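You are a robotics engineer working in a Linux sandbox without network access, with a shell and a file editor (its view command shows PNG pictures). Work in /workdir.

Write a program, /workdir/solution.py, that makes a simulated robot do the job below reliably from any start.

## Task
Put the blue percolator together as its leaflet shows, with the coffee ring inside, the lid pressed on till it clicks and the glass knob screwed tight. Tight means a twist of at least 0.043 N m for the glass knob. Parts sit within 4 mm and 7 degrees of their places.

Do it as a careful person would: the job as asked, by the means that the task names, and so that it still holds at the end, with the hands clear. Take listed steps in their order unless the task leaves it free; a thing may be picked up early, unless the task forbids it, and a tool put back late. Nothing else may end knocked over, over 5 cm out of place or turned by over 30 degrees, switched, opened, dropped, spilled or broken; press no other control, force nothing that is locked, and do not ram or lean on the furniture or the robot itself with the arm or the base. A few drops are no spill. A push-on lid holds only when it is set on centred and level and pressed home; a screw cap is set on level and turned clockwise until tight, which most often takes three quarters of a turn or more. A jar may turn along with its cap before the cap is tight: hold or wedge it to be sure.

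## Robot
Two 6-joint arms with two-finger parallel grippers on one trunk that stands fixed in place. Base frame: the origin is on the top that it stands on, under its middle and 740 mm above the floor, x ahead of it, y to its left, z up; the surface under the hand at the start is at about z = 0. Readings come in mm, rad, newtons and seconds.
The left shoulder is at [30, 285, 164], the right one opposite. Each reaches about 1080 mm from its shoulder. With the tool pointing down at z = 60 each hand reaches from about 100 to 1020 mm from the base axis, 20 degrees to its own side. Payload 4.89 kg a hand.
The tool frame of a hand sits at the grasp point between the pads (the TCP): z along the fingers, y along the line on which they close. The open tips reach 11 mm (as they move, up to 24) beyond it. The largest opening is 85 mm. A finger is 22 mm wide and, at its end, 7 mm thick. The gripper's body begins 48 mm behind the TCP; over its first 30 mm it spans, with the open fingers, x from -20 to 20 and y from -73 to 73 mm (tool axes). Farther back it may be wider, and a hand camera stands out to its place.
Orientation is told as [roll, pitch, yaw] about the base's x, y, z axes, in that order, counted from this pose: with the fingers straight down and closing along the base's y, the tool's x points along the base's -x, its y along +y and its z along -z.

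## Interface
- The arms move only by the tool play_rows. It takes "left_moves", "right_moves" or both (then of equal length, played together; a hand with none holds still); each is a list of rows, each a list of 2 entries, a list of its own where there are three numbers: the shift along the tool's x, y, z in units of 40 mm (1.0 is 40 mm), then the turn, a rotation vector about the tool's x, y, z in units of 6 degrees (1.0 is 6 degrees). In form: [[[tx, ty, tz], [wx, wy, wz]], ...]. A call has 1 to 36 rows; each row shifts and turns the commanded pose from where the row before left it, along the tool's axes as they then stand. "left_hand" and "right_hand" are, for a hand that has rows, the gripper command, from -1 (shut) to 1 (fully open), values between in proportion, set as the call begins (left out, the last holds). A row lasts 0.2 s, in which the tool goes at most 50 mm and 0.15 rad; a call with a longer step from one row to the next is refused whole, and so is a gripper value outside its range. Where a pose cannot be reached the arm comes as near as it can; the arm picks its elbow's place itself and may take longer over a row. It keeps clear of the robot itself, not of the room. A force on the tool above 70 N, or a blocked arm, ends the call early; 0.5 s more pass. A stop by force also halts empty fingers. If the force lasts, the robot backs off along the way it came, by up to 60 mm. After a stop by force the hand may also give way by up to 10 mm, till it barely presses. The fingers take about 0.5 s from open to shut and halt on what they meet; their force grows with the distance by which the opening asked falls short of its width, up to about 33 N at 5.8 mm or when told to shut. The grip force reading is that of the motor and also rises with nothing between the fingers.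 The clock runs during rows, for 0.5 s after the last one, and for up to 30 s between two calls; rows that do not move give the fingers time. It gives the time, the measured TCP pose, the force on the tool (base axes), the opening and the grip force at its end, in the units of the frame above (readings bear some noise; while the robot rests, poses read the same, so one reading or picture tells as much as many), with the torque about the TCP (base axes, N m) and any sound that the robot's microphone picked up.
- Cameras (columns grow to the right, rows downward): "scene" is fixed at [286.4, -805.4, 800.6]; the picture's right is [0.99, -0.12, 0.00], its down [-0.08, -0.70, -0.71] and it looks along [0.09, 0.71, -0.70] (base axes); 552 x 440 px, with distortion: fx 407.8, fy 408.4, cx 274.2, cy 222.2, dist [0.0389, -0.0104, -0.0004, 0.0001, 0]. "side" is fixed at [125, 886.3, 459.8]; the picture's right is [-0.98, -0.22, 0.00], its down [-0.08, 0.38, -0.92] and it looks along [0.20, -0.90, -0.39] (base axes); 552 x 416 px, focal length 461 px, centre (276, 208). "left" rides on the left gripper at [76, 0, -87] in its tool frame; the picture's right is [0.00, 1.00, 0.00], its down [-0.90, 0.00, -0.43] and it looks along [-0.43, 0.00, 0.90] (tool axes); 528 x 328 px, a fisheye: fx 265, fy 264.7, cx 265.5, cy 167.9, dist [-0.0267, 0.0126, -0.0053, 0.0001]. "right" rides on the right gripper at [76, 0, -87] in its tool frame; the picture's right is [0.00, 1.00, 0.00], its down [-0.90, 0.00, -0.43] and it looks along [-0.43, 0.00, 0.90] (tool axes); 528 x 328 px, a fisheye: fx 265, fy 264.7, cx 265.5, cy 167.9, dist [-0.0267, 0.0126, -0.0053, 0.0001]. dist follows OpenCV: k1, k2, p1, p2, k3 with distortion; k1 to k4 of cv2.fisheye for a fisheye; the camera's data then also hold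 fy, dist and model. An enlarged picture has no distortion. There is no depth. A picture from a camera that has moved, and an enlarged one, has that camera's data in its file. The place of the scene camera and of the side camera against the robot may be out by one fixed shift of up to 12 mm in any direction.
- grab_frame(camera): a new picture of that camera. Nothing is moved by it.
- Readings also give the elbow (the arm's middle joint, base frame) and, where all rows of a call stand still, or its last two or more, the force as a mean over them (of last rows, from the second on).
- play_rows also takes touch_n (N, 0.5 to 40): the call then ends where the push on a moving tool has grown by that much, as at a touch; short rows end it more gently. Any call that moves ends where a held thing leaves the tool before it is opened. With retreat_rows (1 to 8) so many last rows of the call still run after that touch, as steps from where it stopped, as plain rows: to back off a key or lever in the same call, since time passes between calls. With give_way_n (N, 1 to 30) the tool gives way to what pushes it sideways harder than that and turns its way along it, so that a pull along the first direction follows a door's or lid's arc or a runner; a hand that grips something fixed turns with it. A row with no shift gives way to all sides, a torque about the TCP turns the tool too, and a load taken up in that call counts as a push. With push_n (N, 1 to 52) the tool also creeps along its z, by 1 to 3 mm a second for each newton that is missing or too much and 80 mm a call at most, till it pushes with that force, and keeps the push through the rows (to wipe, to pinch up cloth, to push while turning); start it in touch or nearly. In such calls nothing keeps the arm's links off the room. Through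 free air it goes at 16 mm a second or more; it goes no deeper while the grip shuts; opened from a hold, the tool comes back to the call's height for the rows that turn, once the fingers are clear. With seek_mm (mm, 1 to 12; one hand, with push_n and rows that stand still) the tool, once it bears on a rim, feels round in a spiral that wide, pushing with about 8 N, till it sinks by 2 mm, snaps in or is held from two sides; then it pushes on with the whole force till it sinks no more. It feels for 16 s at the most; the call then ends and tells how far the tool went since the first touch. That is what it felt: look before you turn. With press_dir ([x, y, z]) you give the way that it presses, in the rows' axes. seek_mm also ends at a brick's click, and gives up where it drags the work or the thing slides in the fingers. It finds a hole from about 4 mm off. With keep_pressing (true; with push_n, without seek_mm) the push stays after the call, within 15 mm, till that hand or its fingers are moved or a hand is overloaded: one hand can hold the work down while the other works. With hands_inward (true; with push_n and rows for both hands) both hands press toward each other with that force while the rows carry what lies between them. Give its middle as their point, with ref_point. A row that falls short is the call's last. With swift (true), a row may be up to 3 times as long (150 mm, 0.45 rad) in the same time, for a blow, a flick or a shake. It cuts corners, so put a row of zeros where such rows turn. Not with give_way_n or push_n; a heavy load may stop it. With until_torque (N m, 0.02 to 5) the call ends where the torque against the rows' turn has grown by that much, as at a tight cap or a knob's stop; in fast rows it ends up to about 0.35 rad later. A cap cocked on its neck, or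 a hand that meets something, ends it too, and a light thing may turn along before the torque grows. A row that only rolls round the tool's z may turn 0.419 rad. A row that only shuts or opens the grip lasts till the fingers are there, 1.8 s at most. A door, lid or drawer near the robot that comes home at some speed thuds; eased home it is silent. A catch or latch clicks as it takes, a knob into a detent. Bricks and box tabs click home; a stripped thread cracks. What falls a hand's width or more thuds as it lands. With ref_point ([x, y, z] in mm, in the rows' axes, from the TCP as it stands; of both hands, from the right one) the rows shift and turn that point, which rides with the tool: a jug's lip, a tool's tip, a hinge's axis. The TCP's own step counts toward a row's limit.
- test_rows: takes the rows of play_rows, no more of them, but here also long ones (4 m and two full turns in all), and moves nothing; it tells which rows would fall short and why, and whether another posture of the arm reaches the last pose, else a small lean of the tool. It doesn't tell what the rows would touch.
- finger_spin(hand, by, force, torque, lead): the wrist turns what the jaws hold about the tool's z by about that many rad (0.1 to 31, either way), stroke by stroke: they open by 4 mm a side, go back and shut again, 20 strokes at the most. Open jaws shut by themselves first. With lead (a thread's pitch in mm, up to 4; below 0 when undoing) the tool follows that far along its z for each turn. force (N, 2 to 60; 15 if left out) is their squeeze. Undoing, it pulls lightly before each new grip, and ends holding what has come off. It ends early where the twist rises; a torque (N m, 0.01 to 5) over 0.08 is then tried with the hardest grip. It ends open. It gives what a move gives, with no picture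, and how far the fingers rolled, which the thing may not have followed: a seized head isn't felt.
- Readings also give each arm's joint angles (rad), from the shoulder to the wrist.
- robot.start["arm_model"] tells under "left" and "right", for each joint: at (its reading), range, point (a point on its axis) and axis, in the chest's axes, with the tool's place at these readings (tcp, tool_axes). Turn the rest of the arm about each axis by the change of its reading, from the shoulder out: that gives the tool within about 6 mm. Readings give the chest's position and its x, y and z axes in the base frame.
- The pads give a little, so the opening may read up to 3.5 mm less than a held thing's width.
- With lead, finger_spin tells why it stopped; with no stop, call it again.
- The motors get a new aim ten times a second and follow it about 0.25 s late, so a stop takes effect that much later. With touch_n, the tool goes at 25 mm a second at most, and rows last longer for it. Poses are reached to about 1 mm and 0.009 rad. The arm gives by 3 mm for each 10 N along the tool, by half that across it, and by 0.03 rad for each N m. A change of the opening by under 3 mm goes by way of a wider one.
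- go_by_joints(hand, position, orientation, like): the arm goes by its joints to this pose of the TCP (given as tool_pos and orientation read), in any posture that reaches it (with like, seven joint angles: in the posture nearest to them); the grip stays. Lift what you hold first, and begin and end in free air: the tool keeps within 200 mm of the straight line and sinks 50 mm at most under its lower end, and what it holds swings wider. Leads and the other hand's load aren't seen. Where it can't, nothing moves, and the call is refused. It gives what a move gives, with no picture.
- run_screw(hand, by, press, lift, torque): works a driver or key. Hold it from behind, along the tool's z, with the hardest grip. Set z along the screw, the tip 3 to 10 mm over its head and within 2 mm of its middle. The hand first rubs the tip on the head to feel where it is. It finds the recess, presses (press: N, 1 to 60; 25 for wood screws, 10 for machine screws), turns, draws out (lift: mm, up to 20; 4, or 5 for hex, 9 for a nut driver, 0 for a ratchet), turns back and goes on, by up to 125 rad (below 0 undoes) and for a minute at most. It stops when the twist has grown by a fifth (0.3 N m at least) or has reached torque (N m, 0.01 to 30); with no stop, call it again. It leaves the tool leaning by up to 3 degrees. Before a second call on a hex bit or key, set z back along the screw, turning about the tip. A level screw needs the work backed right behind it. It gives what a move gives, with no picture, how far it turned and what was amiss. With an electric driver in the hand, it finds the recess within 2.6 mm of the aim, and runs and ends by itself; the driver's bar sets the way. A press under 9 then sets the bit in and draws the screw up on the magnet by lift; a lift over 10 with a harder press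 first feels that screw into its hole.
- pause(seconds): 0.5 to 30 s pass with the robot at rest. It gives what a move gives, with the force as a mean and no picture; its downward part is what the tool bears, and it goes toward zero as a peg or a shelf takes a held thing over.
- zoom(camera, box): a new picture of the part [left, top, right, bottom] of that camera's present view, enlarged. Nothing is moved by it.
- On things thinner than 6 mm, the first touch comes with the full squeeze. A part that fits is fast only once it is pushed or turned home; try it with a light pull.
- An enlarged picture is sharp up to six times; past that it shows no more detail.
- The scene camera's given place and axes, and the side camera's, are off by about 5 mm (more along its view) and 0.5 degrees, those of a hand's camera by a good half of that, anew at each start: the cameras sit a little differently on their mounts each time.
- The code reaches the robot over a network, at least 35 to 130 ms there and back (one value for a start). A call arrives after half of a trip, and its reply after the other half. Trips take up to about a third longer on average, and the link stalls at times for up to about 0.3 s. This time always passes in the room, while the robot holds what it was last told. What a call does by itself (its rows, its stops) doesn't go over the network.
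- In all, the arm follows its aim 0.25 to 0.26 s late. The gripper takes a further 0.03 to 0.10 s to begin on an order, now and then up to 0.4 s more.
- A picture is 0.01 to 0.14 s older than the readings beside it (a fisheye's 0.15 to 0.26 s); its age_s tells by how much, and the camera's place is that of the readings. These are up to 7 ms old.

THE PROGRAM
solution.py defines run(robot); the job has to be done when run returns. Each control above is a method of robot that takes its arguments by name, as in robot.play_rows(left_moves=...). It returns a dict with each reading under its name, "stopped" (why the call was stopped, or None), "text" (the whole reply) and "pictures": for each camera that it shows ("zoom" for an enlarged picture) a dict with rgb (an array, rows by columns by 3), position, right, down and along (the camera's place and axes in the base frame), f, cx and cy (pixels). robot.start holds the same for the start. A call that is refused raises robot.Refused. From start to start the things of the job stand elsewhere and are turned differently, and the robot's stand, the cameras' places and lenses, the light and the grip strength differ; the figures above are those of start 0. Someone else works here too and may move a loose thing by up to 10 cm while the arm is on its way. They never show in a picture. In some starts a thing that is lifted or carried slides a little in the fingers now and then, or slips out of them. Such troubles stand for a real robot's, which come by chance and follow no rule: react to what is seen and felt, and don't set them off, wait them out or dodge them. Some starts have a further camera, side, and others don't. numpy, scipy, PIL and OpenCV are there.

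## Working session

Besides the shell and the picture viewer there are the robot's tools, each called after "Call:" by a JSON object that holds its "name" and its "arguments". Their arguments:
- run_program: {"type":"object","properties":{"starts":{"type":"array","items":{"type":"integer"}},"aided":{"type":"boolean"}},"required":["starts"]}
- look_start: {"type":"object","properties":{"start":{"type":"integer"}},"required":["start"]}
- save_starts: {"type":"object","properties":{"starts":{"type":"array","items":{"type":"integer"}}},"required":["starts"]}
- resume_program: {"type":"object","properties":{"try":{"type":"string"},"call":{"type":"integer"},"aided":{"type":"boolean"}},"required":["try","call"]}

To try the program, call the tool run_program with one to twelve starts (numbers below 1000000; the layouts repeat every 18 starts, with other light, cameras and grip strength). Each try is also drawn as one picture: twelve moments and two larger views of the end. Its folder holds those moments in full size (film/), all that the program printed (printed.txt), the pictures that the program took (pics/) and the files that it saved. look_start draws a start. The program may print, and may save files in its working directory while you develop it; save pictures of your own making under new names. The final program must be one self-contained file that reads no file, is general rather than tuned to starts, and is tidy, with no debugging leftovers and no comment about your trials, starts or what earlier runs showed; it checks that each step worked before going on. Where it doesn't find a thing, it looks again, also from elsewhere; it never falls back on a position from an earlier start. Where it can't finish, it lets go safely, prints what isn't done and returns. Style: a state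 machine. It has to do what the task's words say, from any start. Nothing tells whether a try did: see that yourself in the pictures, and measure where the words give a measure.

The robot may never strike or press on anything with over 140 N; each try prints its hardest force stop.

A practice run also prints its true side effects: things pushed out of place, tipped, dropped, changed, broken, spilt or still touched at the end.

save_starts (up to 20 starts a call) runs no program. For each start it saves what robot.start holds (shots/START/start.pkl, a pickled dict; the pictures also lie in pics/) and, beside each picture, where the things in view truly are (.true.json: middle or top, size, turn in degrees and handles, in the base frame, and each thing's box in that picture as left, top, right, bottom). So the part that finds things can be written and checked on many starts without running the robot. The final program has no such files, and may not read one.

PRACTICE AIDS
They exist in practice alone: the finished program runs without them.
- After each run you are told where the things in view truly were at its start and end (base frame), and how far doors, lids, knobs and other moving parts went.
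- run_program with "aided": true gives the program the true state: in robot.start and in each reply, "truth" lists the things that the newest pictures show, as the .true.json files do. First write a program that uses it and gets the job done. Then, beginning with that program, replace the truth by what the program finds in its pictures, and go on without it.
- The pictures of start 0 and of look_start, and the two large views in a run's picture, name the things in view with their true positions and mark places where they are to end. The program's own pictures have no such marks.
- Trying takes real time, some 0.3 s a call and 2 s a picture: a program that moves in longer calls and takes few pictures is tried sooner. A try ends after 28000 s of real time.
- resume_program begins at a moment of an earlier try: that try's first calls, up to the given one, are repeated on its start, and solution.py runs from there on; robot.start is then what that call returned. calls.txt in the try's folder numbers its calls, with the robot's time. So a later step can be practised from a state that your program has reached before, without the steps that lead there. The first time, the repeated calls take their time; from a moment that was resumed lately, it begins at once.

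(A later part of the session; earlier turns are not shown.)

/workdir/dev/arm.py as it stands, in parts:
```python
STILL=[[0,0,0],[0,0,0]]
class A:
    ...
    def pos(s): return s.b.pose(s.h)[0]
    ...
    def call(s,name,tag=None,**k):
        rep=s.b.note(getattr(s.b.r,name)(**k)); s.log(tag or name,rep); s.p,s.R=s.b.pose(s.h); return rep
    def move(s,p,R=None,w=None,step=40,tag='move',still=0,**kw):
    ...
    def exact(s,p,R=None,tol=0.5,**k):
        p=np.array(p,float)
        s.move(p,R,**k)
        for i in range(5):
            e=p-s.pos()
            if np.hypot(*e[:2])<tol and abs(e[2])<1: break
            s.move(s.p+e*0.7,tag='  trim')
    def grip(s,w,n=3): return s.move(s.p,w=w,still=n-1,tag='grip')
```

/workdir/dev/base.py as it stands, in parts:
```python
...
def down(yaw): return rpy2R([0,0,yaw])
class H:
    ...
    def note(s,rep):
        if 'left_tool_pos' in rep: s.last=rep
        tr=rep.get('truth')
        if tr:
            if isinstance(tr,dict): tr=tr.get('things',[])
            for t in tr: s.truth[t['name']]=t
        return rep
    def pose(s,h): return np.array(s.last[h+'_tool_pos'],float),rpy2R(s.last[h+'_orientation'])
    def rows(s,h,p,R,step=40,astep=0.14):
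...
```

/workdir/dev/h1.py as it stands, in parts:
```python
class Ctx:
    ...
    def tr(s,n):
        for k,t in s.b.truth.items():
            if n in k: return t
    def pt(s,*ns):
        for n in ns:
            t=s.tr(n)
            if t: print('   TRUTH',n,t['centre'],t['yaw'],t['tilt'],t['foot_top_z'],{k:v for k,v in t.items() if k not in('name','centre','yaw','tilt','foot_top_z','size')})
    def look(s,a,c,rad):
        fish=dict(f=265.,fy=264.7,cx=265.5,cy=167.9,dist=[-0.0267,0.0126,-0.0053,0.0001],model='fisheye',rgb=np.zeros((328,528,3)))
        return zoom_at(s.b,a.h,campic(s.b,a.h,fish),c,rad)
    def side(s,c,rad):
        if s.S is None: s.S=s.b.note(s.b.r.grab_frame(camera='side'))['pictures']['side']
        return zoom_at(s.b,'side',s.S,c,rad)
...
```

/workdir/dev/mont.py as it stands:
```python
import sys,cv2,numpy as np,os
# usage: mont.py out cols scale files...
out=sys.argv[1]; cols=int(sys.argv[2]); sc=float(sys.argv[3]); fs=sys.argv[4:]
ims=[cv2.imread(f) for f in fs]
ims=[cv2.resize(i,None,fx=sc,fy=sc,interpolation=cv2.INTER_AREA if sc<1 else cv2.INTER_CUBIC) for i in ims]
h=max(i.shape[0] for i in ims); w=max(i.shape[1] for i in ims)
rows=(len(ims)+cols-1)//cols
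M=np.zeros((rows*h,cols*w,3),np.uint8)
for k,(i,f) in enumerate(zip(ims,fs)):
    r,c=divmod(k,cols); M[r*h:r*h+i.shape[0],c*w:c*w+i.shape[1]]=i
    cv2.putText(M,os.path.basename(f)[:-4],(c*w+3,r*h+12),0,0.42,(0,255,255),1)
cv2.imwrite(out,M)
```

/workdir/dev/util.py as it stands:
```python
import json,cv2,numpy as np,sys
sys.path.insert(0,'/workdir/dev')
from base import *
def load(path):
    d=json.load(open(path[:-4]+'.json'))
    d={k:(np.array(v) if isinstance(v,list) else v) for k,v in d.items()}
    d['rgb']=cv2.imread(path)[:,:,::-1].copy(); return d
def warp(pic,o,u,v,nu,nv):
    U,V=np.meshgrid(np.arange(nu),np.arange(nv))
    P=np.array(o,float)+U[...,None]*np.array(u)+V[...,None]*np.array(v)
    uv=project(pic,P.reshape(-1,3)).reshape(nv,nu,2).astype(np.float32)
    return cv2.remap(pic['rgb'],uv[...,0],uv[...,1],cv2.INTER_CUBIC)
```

Call:
{"name": "resume_program", "arguments": {"try": "007_start0", "call": 127, "aided": true}}

```text
start 0: the program ran to its end; ended at 230 s after 64 calls; force stops 0; side effects: perc lid is still touched; picture: runs/008_start0/film.png
truly, at the start (base frame, mm): enamel percolator pot middle [411.0, -202.0, 73.0], turned -178.0 degrees; pump stem middle [212.0, 64.0, 80.0], turned 154.0 degrees; basket spring middle [320.0, 429.0, 8.0], turned 142.0 degrees; coffee basket middle [353.0, -59.0, 23.0], turned -22.0 degrees; coffee filter ring middle [403.0, 212.0, 13.0], turned -110.0 degrees; spreader plate middle [216.0, -85.0, 9.0], turned 114.0 degrees; percolator lid middle [353.0, -435.0, 18.0], turned -64.0 degrees; glass knob middle [117.0, -252.0, 18.0], turned -83.0 degrees; percolator leaflet middle [633.0, 45.0, 133.0], turned -92.0 degrees
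truly, at the end (base frame, mm): enamel percolator pot middle [411.0, -201.0, 73.0], turned -178.0 degrees; pump stem middle [426.0, -202.0, 83.0], turned 152.0 degrees; basket spring middle [427.0, -202.0, 77.0], turned 148.0 degrees; coffee basket middle [426.0, -202.0, 107.0], turned -22.0 degrees; coffee filter ring middle [425.0, -200.0, 101.0], turned -106.0 degrees; spreader plate middle [426.0, -202.0, 139.0], turned 114.0 degrees; percolator lid middle [426.0, -201.0, 155.0], turned -65.0 degrees; glass knob middle [117.0, -252.0, 18.0], turned -83.0 degrees; percolator leaflet middle [633.0, 45.0, 133.0], turned -92.0 degrees
 got
   TRUTH lid [425.0, -201.0, 156.0] -64.0 0 [138.0, 174.0] {}
   TRUTH pot [411.0, -201.0, 73.0] -178.0 0 [0.0, 145.0] {}
press      t=213.8 p=[425.3, -200.9, 187.1] o=[-0.002, 0.0, 0.0] F=[-0.4, -0.6, 2.5] T=[0.03, -0.02, 0.04] w=34.6 g=33.5 stop=None
   TRUTH lid [425.0, -201.0, 156.0] -64.0 0 [138.0, 174.0] {}
press      t=215.2 p=[425.6, -200.8, 187.0] o=[-0.002, 0.0, 0.0] F=[-1.3, -0.4, 7.7] T=[-0.03, 0.04, 0.01] w=34.6 g=33.0 stop=None
   TRUTH lid [425.0, -201.0, 156.0] -64.0 0 [138.0, 174.0] {}
press      t=216.7 p=[425.8, -201.2, 187.2] o=[-0.002, 0.0, 0.0] F=[-1.3, -1.1, 9.9] T=[-0.03, 0.06, 0.0] w=34.6 g=32.6 stop=None
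   TRUTH lid [426.0, -201.0, 156.0] -64.0 0 [138.0, 174.0] {}
press      t=218.1 p=[425.7, -201.2, 186.1] o=[-0.002, -0.002, 0.0] F=[-1.9, -0.6, 12.5] T=[-0.06, 0.02, 0.02] w=34.6 g=32.7 stop=None
      | heard: snap
   TRUTH lid [425.0, -201.0, 155.0] -64.0 0 [137.0, 173.0] {}
press      t=219.5 p=[425.6, -201.1, 186.1] o=[-0.002, -0.003, 0.002] F=[-1.4, -1.0, 18.3] T=[-0.03, 0.07, 0.04] w=34.6 g=32.6 stop=None
   TRUTH lid [425.0, -201.0, 155.0] -64.0 0 [137.0, 173.0] {}
press      t=220.9 p=[425.5, -200.9, 184.7] o=[0.002, -0.005, 0.004] F=[-1.1, 1.7, 19.3] T=[-0.03, 0.04, 0.07] w=34.6 g=33.1 stop=None
   TRUTH lid [425.0, -201.0, 155.0] -65.0 0 [137.0, 173.0] {}
press      t=222.4 p=[425.6, -201.0, 184.7] o=[0.002, -0.005, 0.004] F=[-2.6, 1.2, 22.5] T=[-0.04, 0.05, 0.08] w=34.6 g=32.6 stop=None
   TRUTH lid [425.0, -201.0, 155.0] -65.0 0 [137.0, 173.0] {}
press      t=223.8 p=[425.6, -201.0, 184.7] o=[0.002, -0.005, 0.004] F=[-2.8, 1.7, 24.5] T=[-0.05, 0.06, 0.06] w=34.6 g=32.7 stop=None
   TRUTH lid [425.0, -201.0, 155.0] -65.0 0 [137.0, 173.0] {}
press      t=225.2 p=[425.6, -201.0, 184.6] o=[0.002, -0.005, 0.004] F=[-4.2, 0.6, 30.2] T=[-0.01, 0.1, 0.05] w=34.6 g=32.3 stop=None
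   TRUTH lid [425.0, -201.0, 155.0] -65.0 0 [137.0, 173.0] {}
press      t=226.7 p=[425.6, -200.9, 184.6] o=[0.0, -0.009, 0.003] F=[-1.3, -2.9, 32.6] T=[-0.04, 0.09, 0.04] w=34.6 g=32.8 stop=None
   TRUTH lid [425.0, -201.0, 155.0] -65.0 0 [137.0, 173.0] {}
press      t=228.1 p=[425.6, -200.8, 184.6] o=[-0.001, -0.009, 0.002] F=[-2.9, -3.9, 34.2] T=[-0.06, 0.1, 0.08] w=34.6 g=32.8 stop=None
   TRUTH lid [425.0, -201.0, 155.0] -65.0 0 [137.0, 173.0] {}
press      t=229.5 p=[425.7, -200.8, 184.5] o=[-0.001, -0.007, 0.002] F=[-7.2, -3.4, 40.3] T=[-0.06, 0.14, 0.1] w=34.6 g=32.8 stop=None
   TRUTH lid [426.0, -201.0, 155.0] -65.0 0 [137.0, 173.0] {}
```

```bash
cd /workdir; grep -v -e trim -e '^move' -e '| stopped' runs/008_start0/printed.txt | sed 's/the force on the tool changed.*//' | cut -c1-190 | head -20;  P=runs/008_start0/pics; python3 dev/mont.py tmp/m.png 5 0.6 $(ls $P/*zoom.png); tail -3 runs/008_start0/calls.txt
```

```text
grip       t=154.6 p=[425.4, -201.6, 145.8] o=[0.002, 0.002, 0.002] F=[0.1, -0.6, 0.7] T=[0.05, 0.03, -0.03] w=66.5 g=0.3 stop=None
   TRUTH ring [427.0, -203.0, 77.0] 148.0 0 [69.0, 85.0] {}
   TRUTH coffee basket [426.0, -203.0, 108.0] -22.0 1 [84.0, 132.0] {}
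   TRUTH stem [426.0, -202.0, 84.0] 152.0 0 [4.0, 163.0] {}
   TRUTH ring [427.0, -203.0, 77.0] 148.0 0 [69.0, 85.0] {}
   TRUTH coffee basket [426.0, -203.0, 108.0] -22.0 0 [85.0, 130.0] {}
   TRUTH stem [426.0, -202.0, 84.0] 152.0 0 [4.0, 163.0] {}
grip       t=168.4 p=[216.6, -85.2, 28.7] o=[0.0, 0.002, 0.002] F=[0.1, -1.1, 0.3] T=[0.02, 0.01, 0.02] w=20.6 g=32.5 stop=None
   TRUTH spreader [214.0, -84.0, 30.0] 114.0 0 [21.0, 39.0] {}
   TRUTH spreader [421.0, -199.0, 238.0] 114.0 0 [229.0, 247.0] {}
touch      t=182.3 p=[425.9, -202.2, 158.6] o=[0.0, 0.002, 0.002] F=[0.5, 1.1, 0.5] T=[0.0, -0.02, 0.02] w=20.6 g=33.1 stop=stopped in row 15 (left hand): 
   TRUTH spreader [425.0, -202.0, 139.0] 114.0 0 [130.0, 148.0] {}
   TRUTH stem [426.0, -202.0, 84.0] 152.0 0 [4.0, 163.0] {}
grip       t=183.7 p=[425.9, -202.2, 158.6] o=[0.0, 0.002, 0.002] F=[-0.4, 0.1, 0.6] T=[0.03, -0.02, -0.03] w=35.9 g=0.0 stop=None
   TRUTH spreader [425.0, -202.0, 139.0] 114.0 0 [130.0, 148.0] {}
   TRUTH stem [426.0, -202.0, 84.0] 152.0 0 [4.0, 163.0] {}
grip       t=201.6 p=[353.1, -434.9, 48.7] o=[-0.002, 0.0, 0.0] F=[0.9, 0.1, -0.2] T=[-0.02, -0.03, 0.01] w=34.6 g=32.8 stop=None
   TRUTH percolator lid [353.0, -436.0, 38.0] -64.0 0 [20.0, 56.0] {}
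   TRUTH percolator lid [424.0, -203.0, 230.0] -64.0 0 [211.0, 248.0] {}
touch      t=212.2 p=[425.2, -200.8, 187.2] o=[0.0, 0.0, 0.002] F=[0.0, 0.4, 0.1] T=[-0.01, 0.02, -0.01] w=34.6 g=32.8 stop=stopped in row 8 (right hand): 
189 228.1 s play_rows
190 229.5 s play_rows
191 229.7 s zoom
```

View /workdir/tmp/m.png

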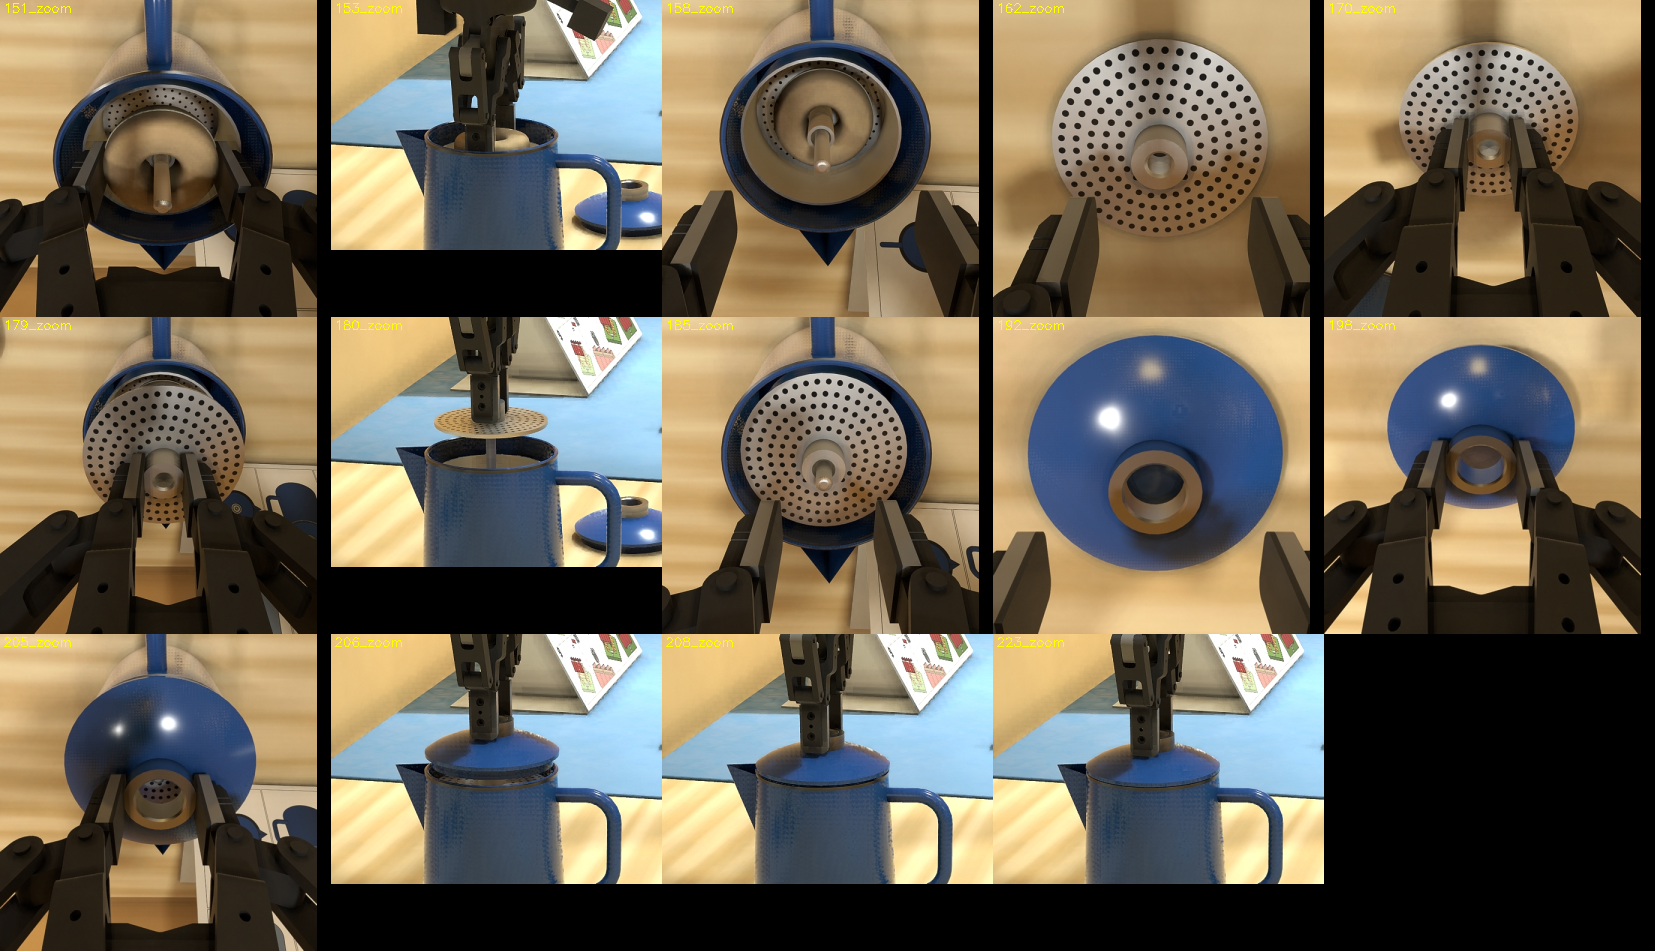

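```bash
cd /workdir; cat >> dev/h1.py <<'EOF'
def test(a,poses):
    p,R=a.p,a.R; rows=[]
    for q,Q in poses:
        q=np.array(q,float); rows.append([(R.T@(q-p)/40).tolist(),(Rot.from_matrix(R.T@Q).as_rotvec()/np.radians(6)).tolist()]); p,R=q,Q
    t0=time.time(); r=a.b.r.test_rows(**{a.h+'_moves':rows}); return r['text']+' %.1f'%(time.time()-t0)
EOF
cat dev/base.py dev/arm.py dev/h1.py > solution.py; cat >> solution.py <<'EOF'
def run(robot):
    c=Ctx(robot); L,Rr=c.L,c.R; L.R=down(0); Rr.R=down(0)
    pot=np.array([425.5,-201])
    Rr.move(Rr.pos()+[0,0,1]); Rr.grip(50); Rr.move([*pot,225],step=10); c.look(Rr,[*pot,165],70); c.pt('lid','stem')
    Rr.move([*pot,300]); 
    k=[117,-252]
    for yaw in (-2.3,-1.57,-0.8,0,0.8,1.57,2.3):
        print('R',yaw,test(Rr,[([*k,300],down(yaw)),([*k,35],down(yaw))]))
    Rr.move([450,-450,300])
    for yaw in (-2.3,-1.57,-0.8,0,0.8,1.57,2.3):
        print('L',yaw,test(L,[([*k,300],down(yaw)),([*k,35],down(yaw))]))
EOF
```

```text
(no output)
```

Call:
{"name": "resume_program", "arguments": {"try": "008_start0", "call": 191, "aided": true}}

```text
start 0: the program ran to its end; ended at 239 s after 20 calls; force stops 0; side effects: none; picture: runs/009_start0/film.png
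truly, at the start (base frame, mm): enamel percolator pot middle [411.0, -202.0, 73.0], turned -178.0 degrees; pump stem middle [212.0, 64.0, 80.0], turned 154.0 degrees; basket spring middle [320.0, 429.0, 8.0], turned 142.0 degrees; coffee basket middle [353.0, -59.0, 23.0], turned -22.0 degrees; coffee filter ring middle [403.0, 212.0, 13.0], turned -110.0 degrees; spreader plate middle [216.0, -85.0, 9.0], turned 114.0 degrees; percolator lid middle [353.0, -435.0, 18.0], turned -64.0 degrees; glass knob middle [117.0, -252.0, 18.0], turned -83.0 degrees; percolator leaflet middle [633.0, 45.0, 133.0], turned -92.0 degrees
truly, at the end (base frame, mm): enamel percolator pot middle [412.0, -201.0, 73.0], turned -178.0 degrees; pump stem middle [427.0, -202.0, 84.0], turned 152.0 degrees; coffee basket middle [427.0, -202.0, 107.0], turned -22.0 degrees; coffee filter ring middle [426.0, -201.0, 101.0], turned -106.0 degrees; spreader plate middle [427.0, -202.0, 139.0], turned 114.0 degrees; percolator lid middle [426.0, -201.0, 155.0], turned -65.0 degrees; glass knob middle [117.0, -252.0, 18.0], turned -83.0 degrees; percolator leaflet middle [633.0, 45.0, 133.0], turned -92.0 degrees
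y; short by 176.0 mm and 0.0 rad; no clear posture reaches the last pose from here; it does with the tool turned by [-0.175, 0.192, 0.0] rad about the base axes) 0.4
R 0 right hand would fall short: row 2 (row 2: the arm would meet the robot's body; short by 121.0 mm and 0.0 rad; no clear posture reaches the last pose from here; it does with the tool turned by [-0.262, 0.0, 0.0] rad about the base axes) 0.4
R 0.8 right hand would fall short: row 2 (row 2: the arm would meet the robot's body; short by 119.0 mm and 0.0 rad; no clear posture reaches the last pose from here; it does with the tool turned by [-0.367, -0.384, 0.0] rad about the base axes) 0.4
R 1.57 right hand would fall short: row 2 (row 2: the arm would meet the robot's body; short by 181.0 mm and 0.0 rad; no clear posture reaches the last pose from here; it does with the tool turned by [-0.262, 0.0, 0.0] rad about the base axes) 0.5
R 2.3 right hand would fall short: row 2 (row 2: the arm would meet the robot's body; short by 180.0 mm and 0.0 rad; no clear posture reaches the last pose from here; it does with the tool turned by [-0.017, -0.262, 0.0] rad about the base axes) 0.4
move       t=238.2 p=[450.9, -448.5, 299.3] o=[0.002, 0.0, 0.003] F=[-1.2, -0.5, -0.3] T=[-0.03, -0.04, -0.01] w=49.9 g=0.0 stop=None
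L -2.3 left hand would fall short: row 1, 2 (row 1: the arm would meet the other arm; short by 58.0 mm and 0.209 rad; no clear posture reaches the last pose from here) 0.6
L -1.57 left hand would fall short: row 1, 2 (row 1: the arm would meet the other arm; short by 59.0 mm and 0.157 rad; no clear posture reaches the last pose from here) 0.6
L -0.8 left hand would fall short: row 1, 2 (row 1: the arm would meet the other arm; short by 68.0 mm and 0.105 rad; no clear posture reaches the last pose from here) 0.6
L 0 left hand would fall short: row 1, 2 (row 1: the arm would meet the other arm; short by 59.0 mm and 0.0 rad; no clear posture reaches the last pose from here) 0.6
L 0.8 left hand would fall short: row 1, 2 (row 1: the arm would meet the other arm; short by 95.0 mm and 0.14 rad; no clear posture reaches the last pose from here) 0.6
L 1.57 left hand would fall short: row 1, 2 (row 1: the arm would meet the other arm; short by 59.0 mm and 0.157 rad; no clear posture reaches the last pose from here) 0.6
L 2.3 left hand would fall short: row 1, 2 (row 1: joint 6 at its end (1 is at the shoulder); short by 104.0 mm and 0.384 rad; no clear posture reaches the last pose from here) 0.4
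```

```bash
cd /workdir; grep -e '^[RL] ' runs/009*/printed.txt | cut -c1-330; tail -1 runs/009*/calls.txt
```

```text
R -2.3 right hand would fall short: row 2 (row 2: the arm would meet the robot's body; short by 105.0 mm and 0.0 rad; no clear posture reaches the last pose from here; it does with the tool turned by [-0.175, -0.192, 0.0] rad about the base axes) 0.4
R -1.57 right hand would fall short: row 2 (row 2: the arm would meet the robot's body; short by 181.0 mm and 0.0 rad; no clear posture reaches the last pose from here; it does with the tool turned by [0.0, -0.262, 0.0] rad about the base axes) 0.4
R -0.8 right hand would fall short: row 2 (row 2: the arm would meet the robot's body; short by 176.0 mm and 0.0 rad; no clear posture reaches the last pose from here; it does with the tool turned by [-0.175, 0.192, 0.0] rad about the base axes) 0.4
R 0 right hand would fall short: row 2 (row 2: the arm would meet the robot's body; short by 121.0 mm and 0.0 rad; no clear posture reaches the last pose from here; it does with the tool turned by [-0.262, 0.0, 0.0] rad about the base axes) 0.4
R 0.8 right hand would fall short: row 2 (row 2: the arm would meet the robot's body; short by 119.0 mm and 0.0 rad; no clear posture reaches the last pose from here; it does with the tool turned by [-0.367, -0.384, 0.0] rad about the base axes) 0.4
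R 1.57 right hand would fall short: row 2 (row 2: the arm would meet the robot's body; short by 181.0 mm and 0.0 rad; no clear posture reaches the last pose from here; it does with the tool turned by [-0.262, 0.0, 0.0] rad about the base axes) 0.5
R 2.3 right hand would fall short: row 2 (row 2: the arm would meet the robot's body; short by 180.0 mm and 0.0 rad; no clear posture reaches the last pose from here; it does with the tool turned by [-0.017, -0.262, 0.0] rad about the base axes) 0.4
L -2.3 left hand would fall short: row 1, 2 (row 1: the arm would meet the other arm; short by 58.0 mm and 0.209 rad; no clear posture reaches the last pose from here) 0.6
L -1.57 left hand would fall short: row 1, 2 (row 1: the arm would meet the other arm; short by 59.0 mm and 0.157 rad; no clear posture reaches the last pose from here) 0.6
L -0.8 left hand would fall short: row 1, 2 (row 1: the arm would meet the other arm; short by 68.0 mm and 0.105 rad; no clear posture reaches the last pose from here) 0.6
L 0 left hand would fall short: row 1, 2 (row 1: the arm would meet the other arm; short by 59.0 mm and 0.0 rad; no clear posture reaches the last pose from here) 0.6
L 0.8 left hand would fall short: row 1, 2 (row 1: the arm would meet the other arm; short by 95.0 mm and 0.14 rad; no clear posture reaches the last pose from here) 0.6
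L 1.57 left hand would fall short: row 1, 2 (row 1: the arm would meet the other arm; short by 59.0 mm and 0.157 rad; no clear posture reaches the last pose from here) 0.6
L 2.3 left hand would fall short: row 1, 2 (row 1: joint 6 at its end (1 is at the shoulder); short by 104.0 mm and 0.384 rad; no clear posture reaches the last pose from here) 0.4
211 239.0 s test_rows
```

```bash
cd /workdir; cat dev/base.py dev/arm.py dev/h1.py > solution.py; cat >> solution.py <<'EOF'
def run(robot):
    c=Ctx(robot); L,Rr=c.L,c.R; L.R=down(0); Rr.R=down(0)
    pot=np.array([426,-201])
    cam=np.array([125,886.3]); P=np.array([450,150,370.]); d=P[:2]-cam; az=np.arctan2(d[1],d[0])
    out=[]
    for yaw,w in ((az,85),(az,62),(az,35),(az,15),(az+np.pi/2,15)):
        L.move(P,down(yaw),w=w,still=2); z=c.side(L.pos()+[0,0,90],140); out.append((z,c.b.pose('left'),w))
    pickle.dump(out,open('grip.pkl','wb'))
    L.move([400,400,300],down(0))
    k=np.array([117,-252,22.]); Rr.move([300,-250,300])
    best=None
    for tilt in (0.26,0.4):
      for yaw in np.radians([-150,-120,-90,-60,-30,0,30,60,90,120,150]):
        for sg in (1,-1):
            R=down(yaw)@Rot.from_rotvec([0,sg*tilt,0]).as_matrix()
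            lean=-R[:2,2]
            if lean@(k[:2]-[60,-420])<0.3*np.sin(tilt)*177: continue
            g=k-R[:,2]*14
            r=test(Rr,[(g+[0,0,220],R),(g,R)]); print(round(np.degrees(yaw)),sg*tilt,r[:150])
            if 'every row' in r and best is None: best=(g,R)
    g,R=best
    Rr.move(g+[0,0,220],R,w=60); Rr.move(g+[0,0,50]); c.look(Rr,k,50); Rr.exact(g+[0,0,3],step=10,touch_n=5); Rr.move(g,step=3,touch_n=3); Rr.grip(0,4)
    Rr.move(g+[0,0,220]); c.pt('knob'); c.look(Rr,Rr.p+R[:,2]*14,50)
    off=g-k
    Rr.move([*(pot+off[:2]),260]); c.pt('knob','lid')
    Rr.exact(np.array([*pot,173+22+4])+off,step=20); c.look(Rr,[*pot,180],50); c.pt('knob'); c.side([*pot,180],50)
    Rr.move(Rr.p-[0,0,16],step=2,touch_n=3,tag='touch'); c.pt('knob'); c.side([*pot,180],50)
    Rr.grip(50); Rr.move(Rr.p+[0,0,50],step=10); c.pt('knob'); c.side([*pot,180],50)
    Rr.move([*pot,260],down(0)); c.look(Rr,[*pot,180],70)
EOF
```

```text
(no output)
```

Call:
{"name": "resume_program", "arguments": {"try": "009_start0", "call": 211, "aided": true}}

```text
start 0: the program ran to its end; ended at 288 s after 55 calls; force stops 0; side effects: none; picture: runs/010_start0/film.png
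truly, at the start (base frame, mm): enamel percolator pot middle [411.0, -202.0, 73.0], turned -178.0 degrees; pump stem middle [212.0, 64.0, 80.0], turned 154.0 degrees; basket spring middle [320.0, 429.0, 8.0], turned 142.0 degrees; coffee basket middle [353.0, -59.0, 23.0], turned -22.0 degrees; coffee filter ring middle [403.0, 212.0, 13.0], turned -110.0 degrees; spreader plate middle [216.0, -85.0, 9.0], turned 114.0 degrees; percolator lid middle [353.0, -435.0, 18.0], turned -64.0 degrees; glass knob middle [117.0, -252.0, 18.0], turned -83.0 degrees; percolator leaflet middle [633.0, 45.0, 133.0], turned -92.0 degrees
truly, at the end (base frame, mm): enamel percolator pot middle [413.0, -201.0, 73.0], turned -178.0 degrees; pump stem middle [427.0, -202.0, 84.0], turned 152.0 degrees; spreader plate middle [427.0, -202.0, 139.0], turned 114.0 degrees; percolator lid middle [426.0, -200.0, 155.0], turned -65.0 degrees; glass knob middle [426.0, -200.0, 190.0], turned -83.0 degrees; percolator leaflet middle [633.0, 45.0, 133.0], turned -92.0 degrees
.6, 0.4] T=[-0.03, -0.04, 0.02] w=60.0 g=0.0 stop=None
  trim     t=267.0 p=[119.5, -249.4, 39.1] o=[-0.002, -0.26, -2.618] F=[-0.4, 0.5, -0.1] T=[-0.02, 0.01, 0.05] w=60.0 g=0.1 stop=None
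  trim     t=267.9 p=[120.5, -250.5, 37.7] o=[-0.002, -0.262, -2.618] F=[0.3, 0.7, -0.2] T=[-0.02, 0.0, -0.01] w=60.0 g=0.0 stop=None
move       t=268.9 p=[119.8, -251.3, 35.2] o=[-0.002, -0.26, -2.618] F=[0.1, 0.7, 0.5] T=[0.02, -0.01, 0.0] w=60.0 g=0.1 stop=None
grip       t=270.5 p=[119.8, -251.2, 35.4] o=[-0.003, -0.26, -2.618] F=[0.0, 0.7, 0.1] T=[-0.01, 0.02, -0.01] w=33.7 g=32.9 stop=None
move       t=272.3 p=[120.6, -254.5, 256.9] o=[-0.003, -0.26, -2.616] F=[-0.1, -0.5, 0.3] T=[-0.01, -0.04, 0.01] w=33.7 g=32.7 stop=None
   TRUTH knob [118.0, -256.0, 239.0] -83.0 0 [222.0, 257.0] {}
move       t=274.8 p=[428.4, -198.3, 258.3] o=[-0.002, -0.26, -2.618] F=[-0.4, 0.1, 0.6] T=[0.0, -0.01, 0.01] w=33.7 g=33.2 stop=None
   TRUTH knob [426.0, -200.0, 241.0] -83.0 0 [223.0, 258.0] {}
   TRUTH lid [426.0, -201.0, 155.0] -65.0 0 [137.0, 173.0] {}
move       t=276.1 p=[428.2, -200.4, 212.4] o=[-0.003, -0.26, -2.618] F=[0.0, -0.3, -0.1] T=[0.03, 0.02, -0.01] w=33.7 g=32.5 stop=None
  trim     t=276.9 p=[428.2, -200.3, 212.7] o=[-0.003, -0.26, -2.618] F=[0.0, -0.3, -0.7] T=[0.0, 0.03, 0.01] w=33.7 g=32.7 stop=None
  trim     t=277.7 p=[429.5, -199.0, 213.3] o=[-0.003, -0.26, -2.618] F=[-0.3, 0.2, 0.8] T=[0.0, 0.02, 0.0] w=33.7 g=33.2 stop=None
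   TRUTH knob [427.0, -201.0, 196.0] -83.0 0 [178.0, 213.0] {}
touch      t=279.5 p=[429.2, -198.8, 207.5] o=[-0.005, -0.262, -2.617] F=[-0.4, 0.9, -1.8] T=[0.07, 0.07, -0.02] w=33.7 g=32.5 stop=stopped in row 4 (right hand): the force on the tool changed by as much as was asked; the commanded pose now lies on the row's line, as far along as the tool got
      | stopped in row 4 (right hand): the force on the tool changed by as much as was asked; the commanded pose now lies on the row's line, as far along as the tool got
   TRUTH knob [426.0, -200.0, 190.0] -83.0 0 [172.0, 207.0] {}
grip       t=281.1 p=[429.1, -198.8, 207.4] o=[-0.005, -0.262, -2.617] F=[0.6, 0.7, -0.5] T=[0.0, 0.01, 0.0] w=50.0 g=0.0 stop=None
move       t=282.8 p=[429.0, -198.7, 258.5] o=[-0.005, -0.26, -2.617] F=[-0.3, 0.3, -0.3] T=[0.01, 0.02, 0.0] w=50.0 g=0.1 stop=None
   TRUTH knob [426.0, -200.0, 190.0] -83.0 0 [172.0, 207.0] {}
move       t=287.3 p=[426.6, -200.6, 261.9] o=[-0.004, 0.002, 0.005] F=[-0.1, 1.4, 0.6] T=[0.0, -0.02, -0.05] w=50.0 g=0.1 stop=None
```

```bash
cd /workdir; grep -e '^-\?[0-9]' runs/010*/printed.txt | cut -c1-130; tail -1 runs/010*/calls.txt; python3 - <<'EOF'
import sys,glob; sys.path.insert(0,'/workdir/dev')
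from util import *
G=pickle.load(open(glob.glob('/workdir/runs/010*/grip.pkl')[0],'rb'))
tiles=[]
for i,(pic,(p,R),w) in enumerate(G):
    u=R[:,1] if i<4 else R[:,0]; s=2.0; z0=220; W=360 if i<4 else 460
    im=warp(pic,p-u*W/2/s+[0,0,z0],u/s,[0,0,-1/s],W,520)[:,:,::-1].copy()
    im=(255*(im/255.)**0.6).astype(np.uint8)
    for z in range(-30,220,10):
        y=int(round((z0-z)*s))
        for x in range(-120,121,10): cv2.circle(im,(int(round(W/2+x*s)),y),1,(0,0,255) if x%50 else (255,255,0),-1)
        if z%20==0: cv2.putText(im,str(z),(0,y+4),0,0.4,(0,0,0),1)
    tiles.append(im)
cv2.imwrite('/workdir/tmp/m.png',np.hstack(tiles))
EOF
python3 dev/mont.py tmp/m2.png 4 0.6 $(ls runs/010*/pics/*zoom.png | tail -7)
```

```text
-150 -0.26 every row is in reach 0.3
-120 -0.26 every row is in reach 0.3
-90 -0.26 every row is in reach 0.9
-60 -0.26 right hand would fall short: row 2 (row 2: the arm would meet the robot's body; short by 17.0 mm and 0.0 rad; no clear p
0 0.26 right hand would fall short: row 2 (row 2: the arm would meet the robot's body; short by 192.0 mm and 0.0 rad; no clear pos
30 0.26 right hand would fall short: row 2 (row 2: the arm would meet the robot's body; short by 86.0 mm and 0.0 rad; no clear pos
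60 0.26 every row is in reach 0.3
90 0.26 every row is in reach 0.6
120 0.26 right hand would fall short: row 2 (row 2: the arm would meet the robot's body; short by 17.0 mm and 0.0 rad; no clear po
-150 -0.4 every row is in reach 0.3
-120 -0.4 every row is in reach 0.3
-90 -0.4 every row is in reach 0.3
-60 -0.4 every row is in reach 0.3
0 0.4 right hand would fall short: row 2 (row 2: the arm would meet the robot's body; short by 196.0 mm and 0.0 rad; no clear post
30 0.4 right hand would fall short: row 2 (row 2: the arm would meet the robot's body; short by 45.0 mm and 0.0 rad; no clear post
60 0.4 every row is in reach 0.3
90 0.4 every row is in reach 0.3
120 0.4 every row is in reach 0.4
266 287.4 s zoom
```

View /workdir/tmp/m.png

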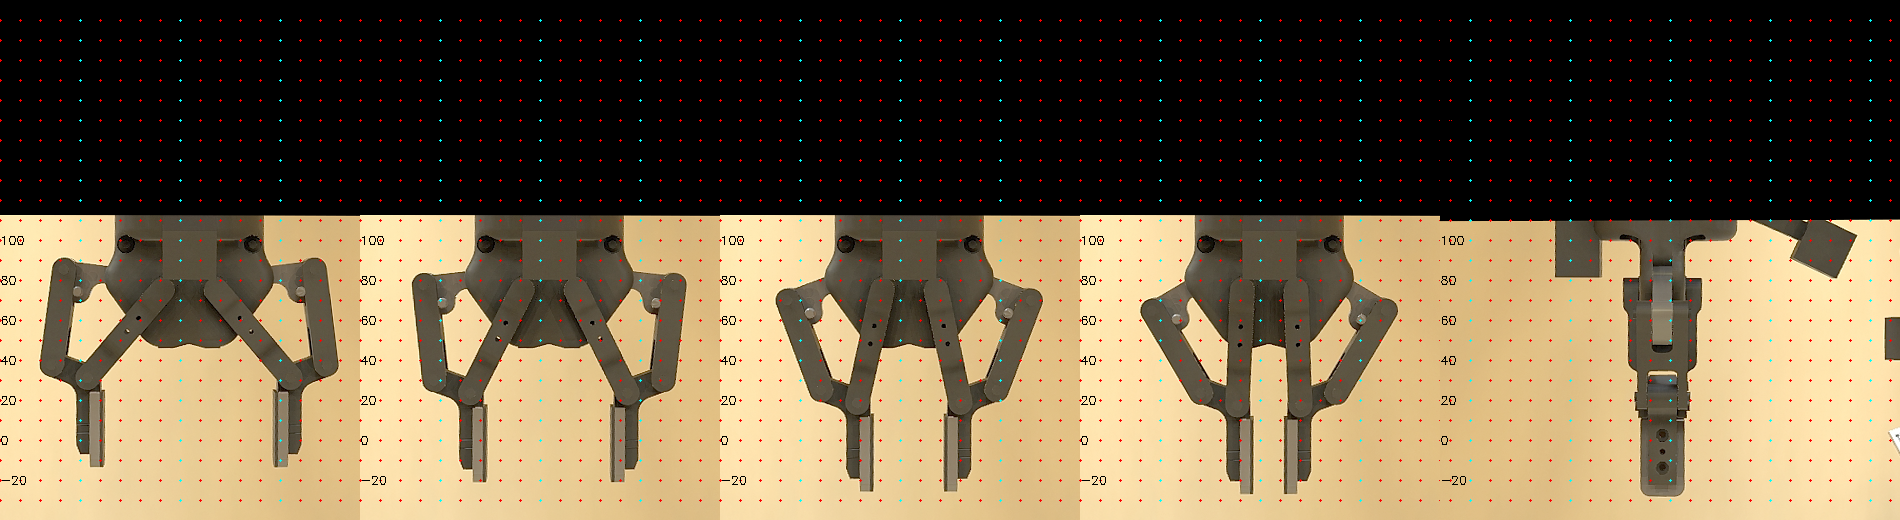

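View /workdir/tmp/m2.png

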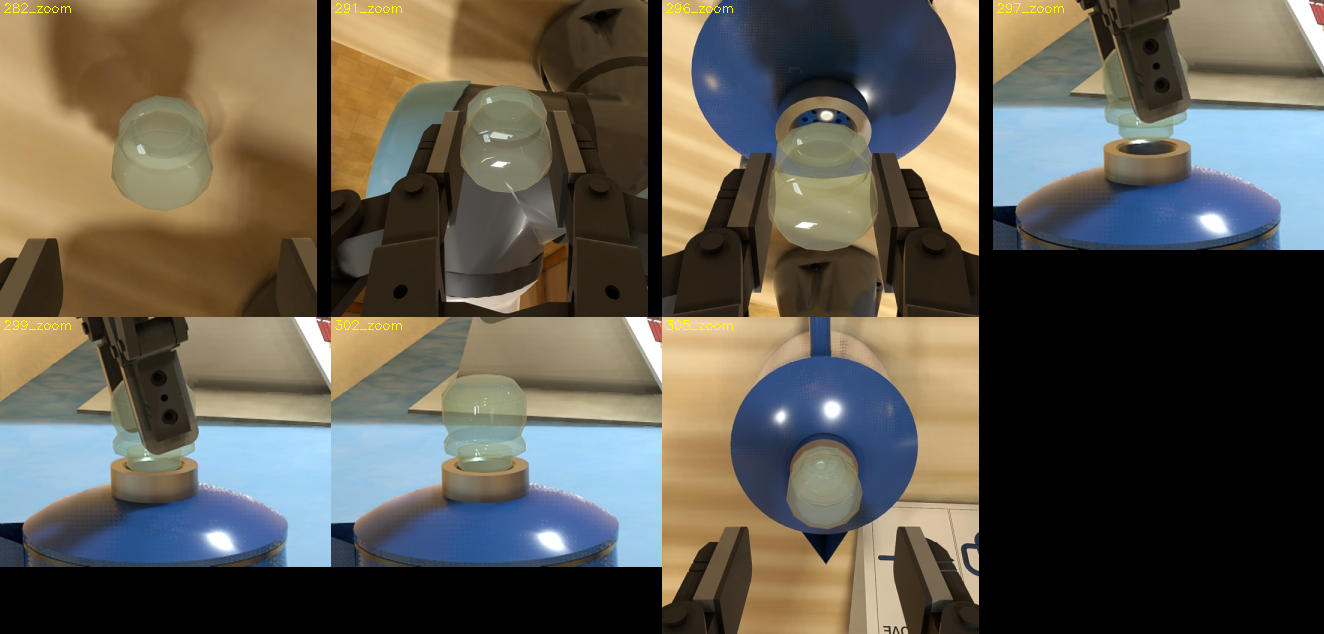

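```bash
cd /workdir; cat dev/base.py dev/arm.py dev/h1.py > solution.py; cat >> solution.py <<'EOF'
def run(robot):
    c=Ctx(robot); L,Rr=c.L,c.R; L.R=down(0); Rr.R=down(0)
    pot=np.array([426.3,-200.3]); c.side([*pot,180],50)
    Rr.exact([*pot,211],step=10); Rr.grip(0,4); c.pt('knob')
    for k in range(10):
        rep=Rr.call('finger_spin',hand='right',by=1.57,force=15,torque=0.06,lead=3); c.pt('knob','lid','pot')
        if rep['stopped']: break
    c.side([*pot,180],50)
EOF
```

```text
(no output)
```

Call:
{"name": "resume_program", "arguments": {"try": "010_start0", "call": 266, "aided": true}}

```text
start 0: the program ran to its end; ended at 424 s after 18 calls; force stops 0; side effects: none; picture: runs/011_start0/film.png
truly, at the start (base frame, mm): enamel percolator pot middle [411.0, -202.0, 73.0], turned -178.0 degrees; pump stem middle [212.0, 64.0, 80.0], turned 154.0 degrees; basket spring middle [320.0, 429.0, 8.0], turned 142.0 degrees; coffee basket middle [353.0, -59.0, 23.0], turned -22.0 degrees; coffee filter ring middle [403.0, 212.0, 13.0], turned -110.0 degrees; spreader plate middle [216.0, -85.0, 9.0], turned 114.0 degrees; percolator lid middle [353.0, -435.0, 18.0], turned -64.0 degrees; glass knob middle [117.0, -252.0, 18.0], turned -83.0 degrees; percolator leaflet middle [633.0, 45.0, 133.0], turned -92.0 degrees
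truly, at the end (base frame, mm): enamel percolator pot middle [411.0, -202.0, 73.0], turned -179.0 degrees; pump stem middle [425.0, -203.0, 84.0], turned 152.0 degrees; spreader plate middle [425.0, -202.0, 139.0], turned 113.0 degrees; percolator lid middle [425.0, -202.0, 155.0], turned -65.0 degrees; glass knob middle [425.0, -202.0, 184.0], turned -79.0 degrees; percolator leaflet middle [633.0, 45.0, 133.0], turned -92.0 degrees
 TRUTH knob [426.0, -201.0, 188.0] 97.0 0 [171.0, 206.0] {}
   TRUTH lid [426.0, -201.0, 155.0] -65.0 0 [137.0, 173.0] {}
   TRUTH pot [412.0, -201.0, 73.0] -179.0 0 [0.0, 145.0] {}
finger_spin t=336.0 p=[426.1, -201.0, 209.3] o=[0.002, 0.002, -1.573] F=[-0.7, -0.8, 0.1] T=[-0.05, 0.0, -0.04] w=50.4 g=0.0 stop=None
      | fingers rolled: 1.571
      | strokes: 2
   TRUTH knob [426.0, -201.0, 188.0] 7.0 0 [170.0, 205.0] {}
   TRUTH lid [426.0, -201.0, 155.0] -65.0 0 [137.0, 173.0] {}
   TRUTH pot [412.0, -201.0, 73.0] -178.0 0 [0.0, 145.0] {}
finger_spin t=349.9 p=[425.6, -201.0, 208.6] o=[0.003, 0.001, -2.095] F=[0.0, 1.0, 0.0] T=[0.0, 0.01, 0.0] w=50.4 g=0.2 stop=None
      | fingers rolled: 1.571
      | strokes: 2
   TRUTH knob [426.0, -201.0, 187.0] -83.0 0 [169.0, 204.0] {}
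   TRUTH lid [426.0, -201.0, 155.0] -65.0 0 [137.0, 173.0] {}
   TRUTH pot [412.0, -201.0, 73.0] -179.0 0 [0.0, 145.0] {}
finger_spin t=369.9 p=[425.7, -201.5, 208.3] o=[0.005, 0.004, -1.575] F=[-0.9, 0.5, 0.1] T=[0.02, -0.02, -0.01] w=50.4 g=0.1 stop=None
      | fingers rolled: 1.571
      | strokes: 2
   TRUTH knob [426.0, -201.0, 186.0] -173.0 0 [169.0, 204.0] {}
   TRUTH lid [426.0, -201.0, 155.0] -65.0 0 [137.0, 173.0] {}
   TRUTH pot [412.0, -201.0, 73.0] -178.0 0 [0.0, 145.0] {}
finger_spin t=383.4 p=[425.2, -201.0, 207.5] o=[0.009, 0.002, -2.093] F=[0.0, 0.3, 0.0] T=[0.0, 0.01, 0.01] w=50.4 g=0.1 stop=None
      | fingers rolled: 1.571
      | strokes: 2
   TRUTH knob [426.0, -201.0, 185.0] 97.0 0 [168.0, 203.0] {}
   TRUTH lid [426.0, -201.0, 155.0] -65.0 0 [137.0, 173.0] {}
   TRUTH pot [412.0, -201.0, 73.0] -178.0 0 [0.0, 145.0] {}
finger_spin t=403.3 p=[425.4, -200.8, 207.3] o=[0.001, -0.005, -1.573] F=[1.0, -0.1, 0.0] T=[0.02, 0.02, -0.01] w=50.4 g=0.0 stop=None
      | fingers rolled: 1.571
      | strokes: 2
   TRUTH knob [425.0, -201.0, 185.0] 7.0 0 [167.0, 202.0] {}
   TRUTH lid [425.0, -201.0, 155.0] -65.0 0 [137.0, 173.0] {}
   TRUTH pot [411.0, -202.0, 73.0] -179.0 0 [0.0, 145.0] {}
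finger_spin t=423.4 p=[424.5, -201.3, 207.7] o=[0.005, -0.009, -2.005] F=[-0.4, -0.2, 0.6] T=[-0.02, 0.02, 0.01] w=50.4 g=0.1 stop=the twist at the wrist rose to the torque asked for
      | fingers rolled: 0.925
      | strokes: 3
      | stopped: the twist at the wrist rose to the torque asked for
   TRUTH knob [425.0, -202.0, 184.0] -79.0 0 [166.0, 201.0] {}
   TRUTH lid [425.0, -202.0, 155.0] -65.0 0 [137.0, 173.0] {}
   TRUTH pot [411.0, -202.0, 73.0] -179.0 0 [0.0, 145.0] {}
```

```bash
cd /workdir; cat runs/011*/printed.txt | cut -c1-260 | head -30; cat runs/011*/calls.txt | tail -14
```

```text
move       t=289.5 p=[426.4, -202.4, 211.5] o=[-0.004, 0.004, 0.002] F=[0.9, -0.1, 0.6] T=[0.02, 0.03, -0.03] w=49.8 g=0.1 stop=None
  trim     t=290.3 p=[426.1, -200.9, 210.7] o=[-0.004, 0.002, 0.002] F=[0.3, 0.1, 0.4] T=[-0.01, 0.04, -0.01] w=49.8 g=0.1 stop=None
  trim     t=291.1 p=[426.2, -200.9, 210.8] o=[-0.004, 0.002, 0.002] F=[-0.2, -0.5, 0.8] T=[0.01, 0.03, 0.01] w=49.8 g=0.1 stop=None
  trim     t=291.9 p=[426.4, -199.7, 210.8] o=[-0.004, 0.002, 0.002] F=[0.7, -0.2, 0.0] T=[-0.02, 0.0, -0.01] w=49.8 g=0.1 stop=None
  trim     t=292.8 p=[426.3, -199.8, 211.7] o=[-0.004, 0.002, 0.002] F=[0.0, -0.4, 0.7] T=[0.01, 0.01, 0.0] w=49.8 g=0.0 stop=None
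  trim     t=293.6 p=[426.4, -199.8, 210.8] o=[-0.004, 0.002, 0.002] F=[-0.1, -0.5, -0.6] T=[0.0, 0.03, 0.01] w=49.8 g=0.2 stop=None
grip       t=295.2 p=[426.6, -200.1, 211.3] o=[-0.004, 0.002, 0.002] F=[-0.7, -2.7, 1.4] T=[-0.07, -0.01, 0.01] w=33.5 g=32.6 stop=None
   TRUTH knob [427.0, -200.0, 190.0] -83.0 0 [173.0, 208.0] {}
finger_spin t=302.2 p=[426.9, -200.2, 210.4] o=[0.0, 0.002, -1.573] F=[-0.1, 0.1, 0.7] T=[-0.01, 0.0, -0.04] w=50.5 g=0.0 stop=None
      | fingers rolled: 1.571
      | strokes: 2
   TRUTH knob [427.0, -201.0, 189.0] -173.0 0 [172.0, 207.0] {}
   TRUTH lid [427.0, -201.0, 155.0] -65.0 0 [137.0, 173.0] {}
   TRUTH pot [413.0, -201.0, 73.0] -178.0 0 [0.0, 145.0] {}
finger_spin t=315.8 p=[426.3, -200.6, 210.0] o=[0.002, 0.002, -2.094] F=[1.0, 0.9, 0.1] T=[0.01, 0.01, 0.0] w=49.2 g=0.0 stop=None
      | fingers rolled: 1.571
      | strokes: 2
   TRUTH knob [426.0, -201.0, 188.0] 97.0 0 [171.0, 206.0] {}
   TRUTH lid [426.0, -201.0, 155.0] -65.0 0 [137.0, 173.0] {}
   TRUTH pot [412.0, -201.0, 73.0] -179.0 0 [0.0, 145.0] {}
finger_spin t=336.0 p=[426.1, -201.0, 209.3] o=[0.002, 0.002, -1.573] F=[-0.7, -0.8, 0.1] T=[-0.05, 0.0, -0.04] w=50.4 g=0.0 stop=None
      | fingers rolled: 1.571
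      | strokes: 2
   TRUTH knob [426.0, -201.0, 188.0] 7.0 0 [170.0, 205.0] {}
   TRUTH lid [426.0, -201.0, 155.0] -65.0 0 [137.0, 173.0] {}
   TRUTH pot [412.0, -201.0, 73.0] -178.0 0 [0.0, 145.0] {}
finger_spin t=349.9 p=[425.6, -201.0, 208.6] o=[0.003, 0.001, -2.095] F=[0.0, 1.0, 0.0] T=[0.0, 0.01, 0.0] w=50.4 g=0.2 stop=None
      | fingers rolled: 1.571
      | strokes: 2
   TRUTH knob [426.0, -201.0, 187.0] -83.0 0 [169.0, 204.0] {}
271 291.1 s play_rows
272 291.9 s play_rows
273 292.8 s play_rows
274 293.6 s play_rows
275 295.2 s play_rows
276 302.2 s finger_spin
277 315.8 s finger_spin
278 336.0 s finger_spin
279 349.9 s finger_spin
280 369.9 s finger_spin
281 383.4 s finger_spin
282 403.3 s finger_spin
283 423.4 s finger_spin
284 423.5 s zoom
```

```bash
cd /workdir; cat dev/base.py dev/arm.py dev/h1.py > solution.py; cat >> solution.py <<'EOF'
def run(robot):
    c=Ctx(robot); L,Rr=c.L,c.R
    def tq(n=6):
        v=[]
        for i in range(n):
            rep=c.b.note(robot.pause(seconds=0.5)); v.append(rep['right_torque'][2])
        print('   Tz',np.round(np.mean(v),3),np.round(np.std(v),3),'yaw',rep['right_orientation'][2],[ (n,c.tr(n)['yaw']) for n in('knob','percolator lid','pot')])
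    c.side([425,-202,180],50)
    print([robot.pause(seconds=4)['right_torque'] for i in range(5)])
    print([robot.play_rows(right_moves=[STILL]*12)['right_torque'] for i in range(4)])
    tq(10)
    Rr.move(Rr.p,Rr.R@Rot.from_rotvec([0,0,-1.5]).as_matrix())
    Rr.grip(0,4); tq()
    for k in range(14):
        Rr.move(Rr.p,Rr.R@Rot.from_rotvec([0,0,0.035 if k<8 else 0.1]).as_matrix()); tq()
    c.side([425,-202,180],50)
EOF
```

```text
(no output)
```

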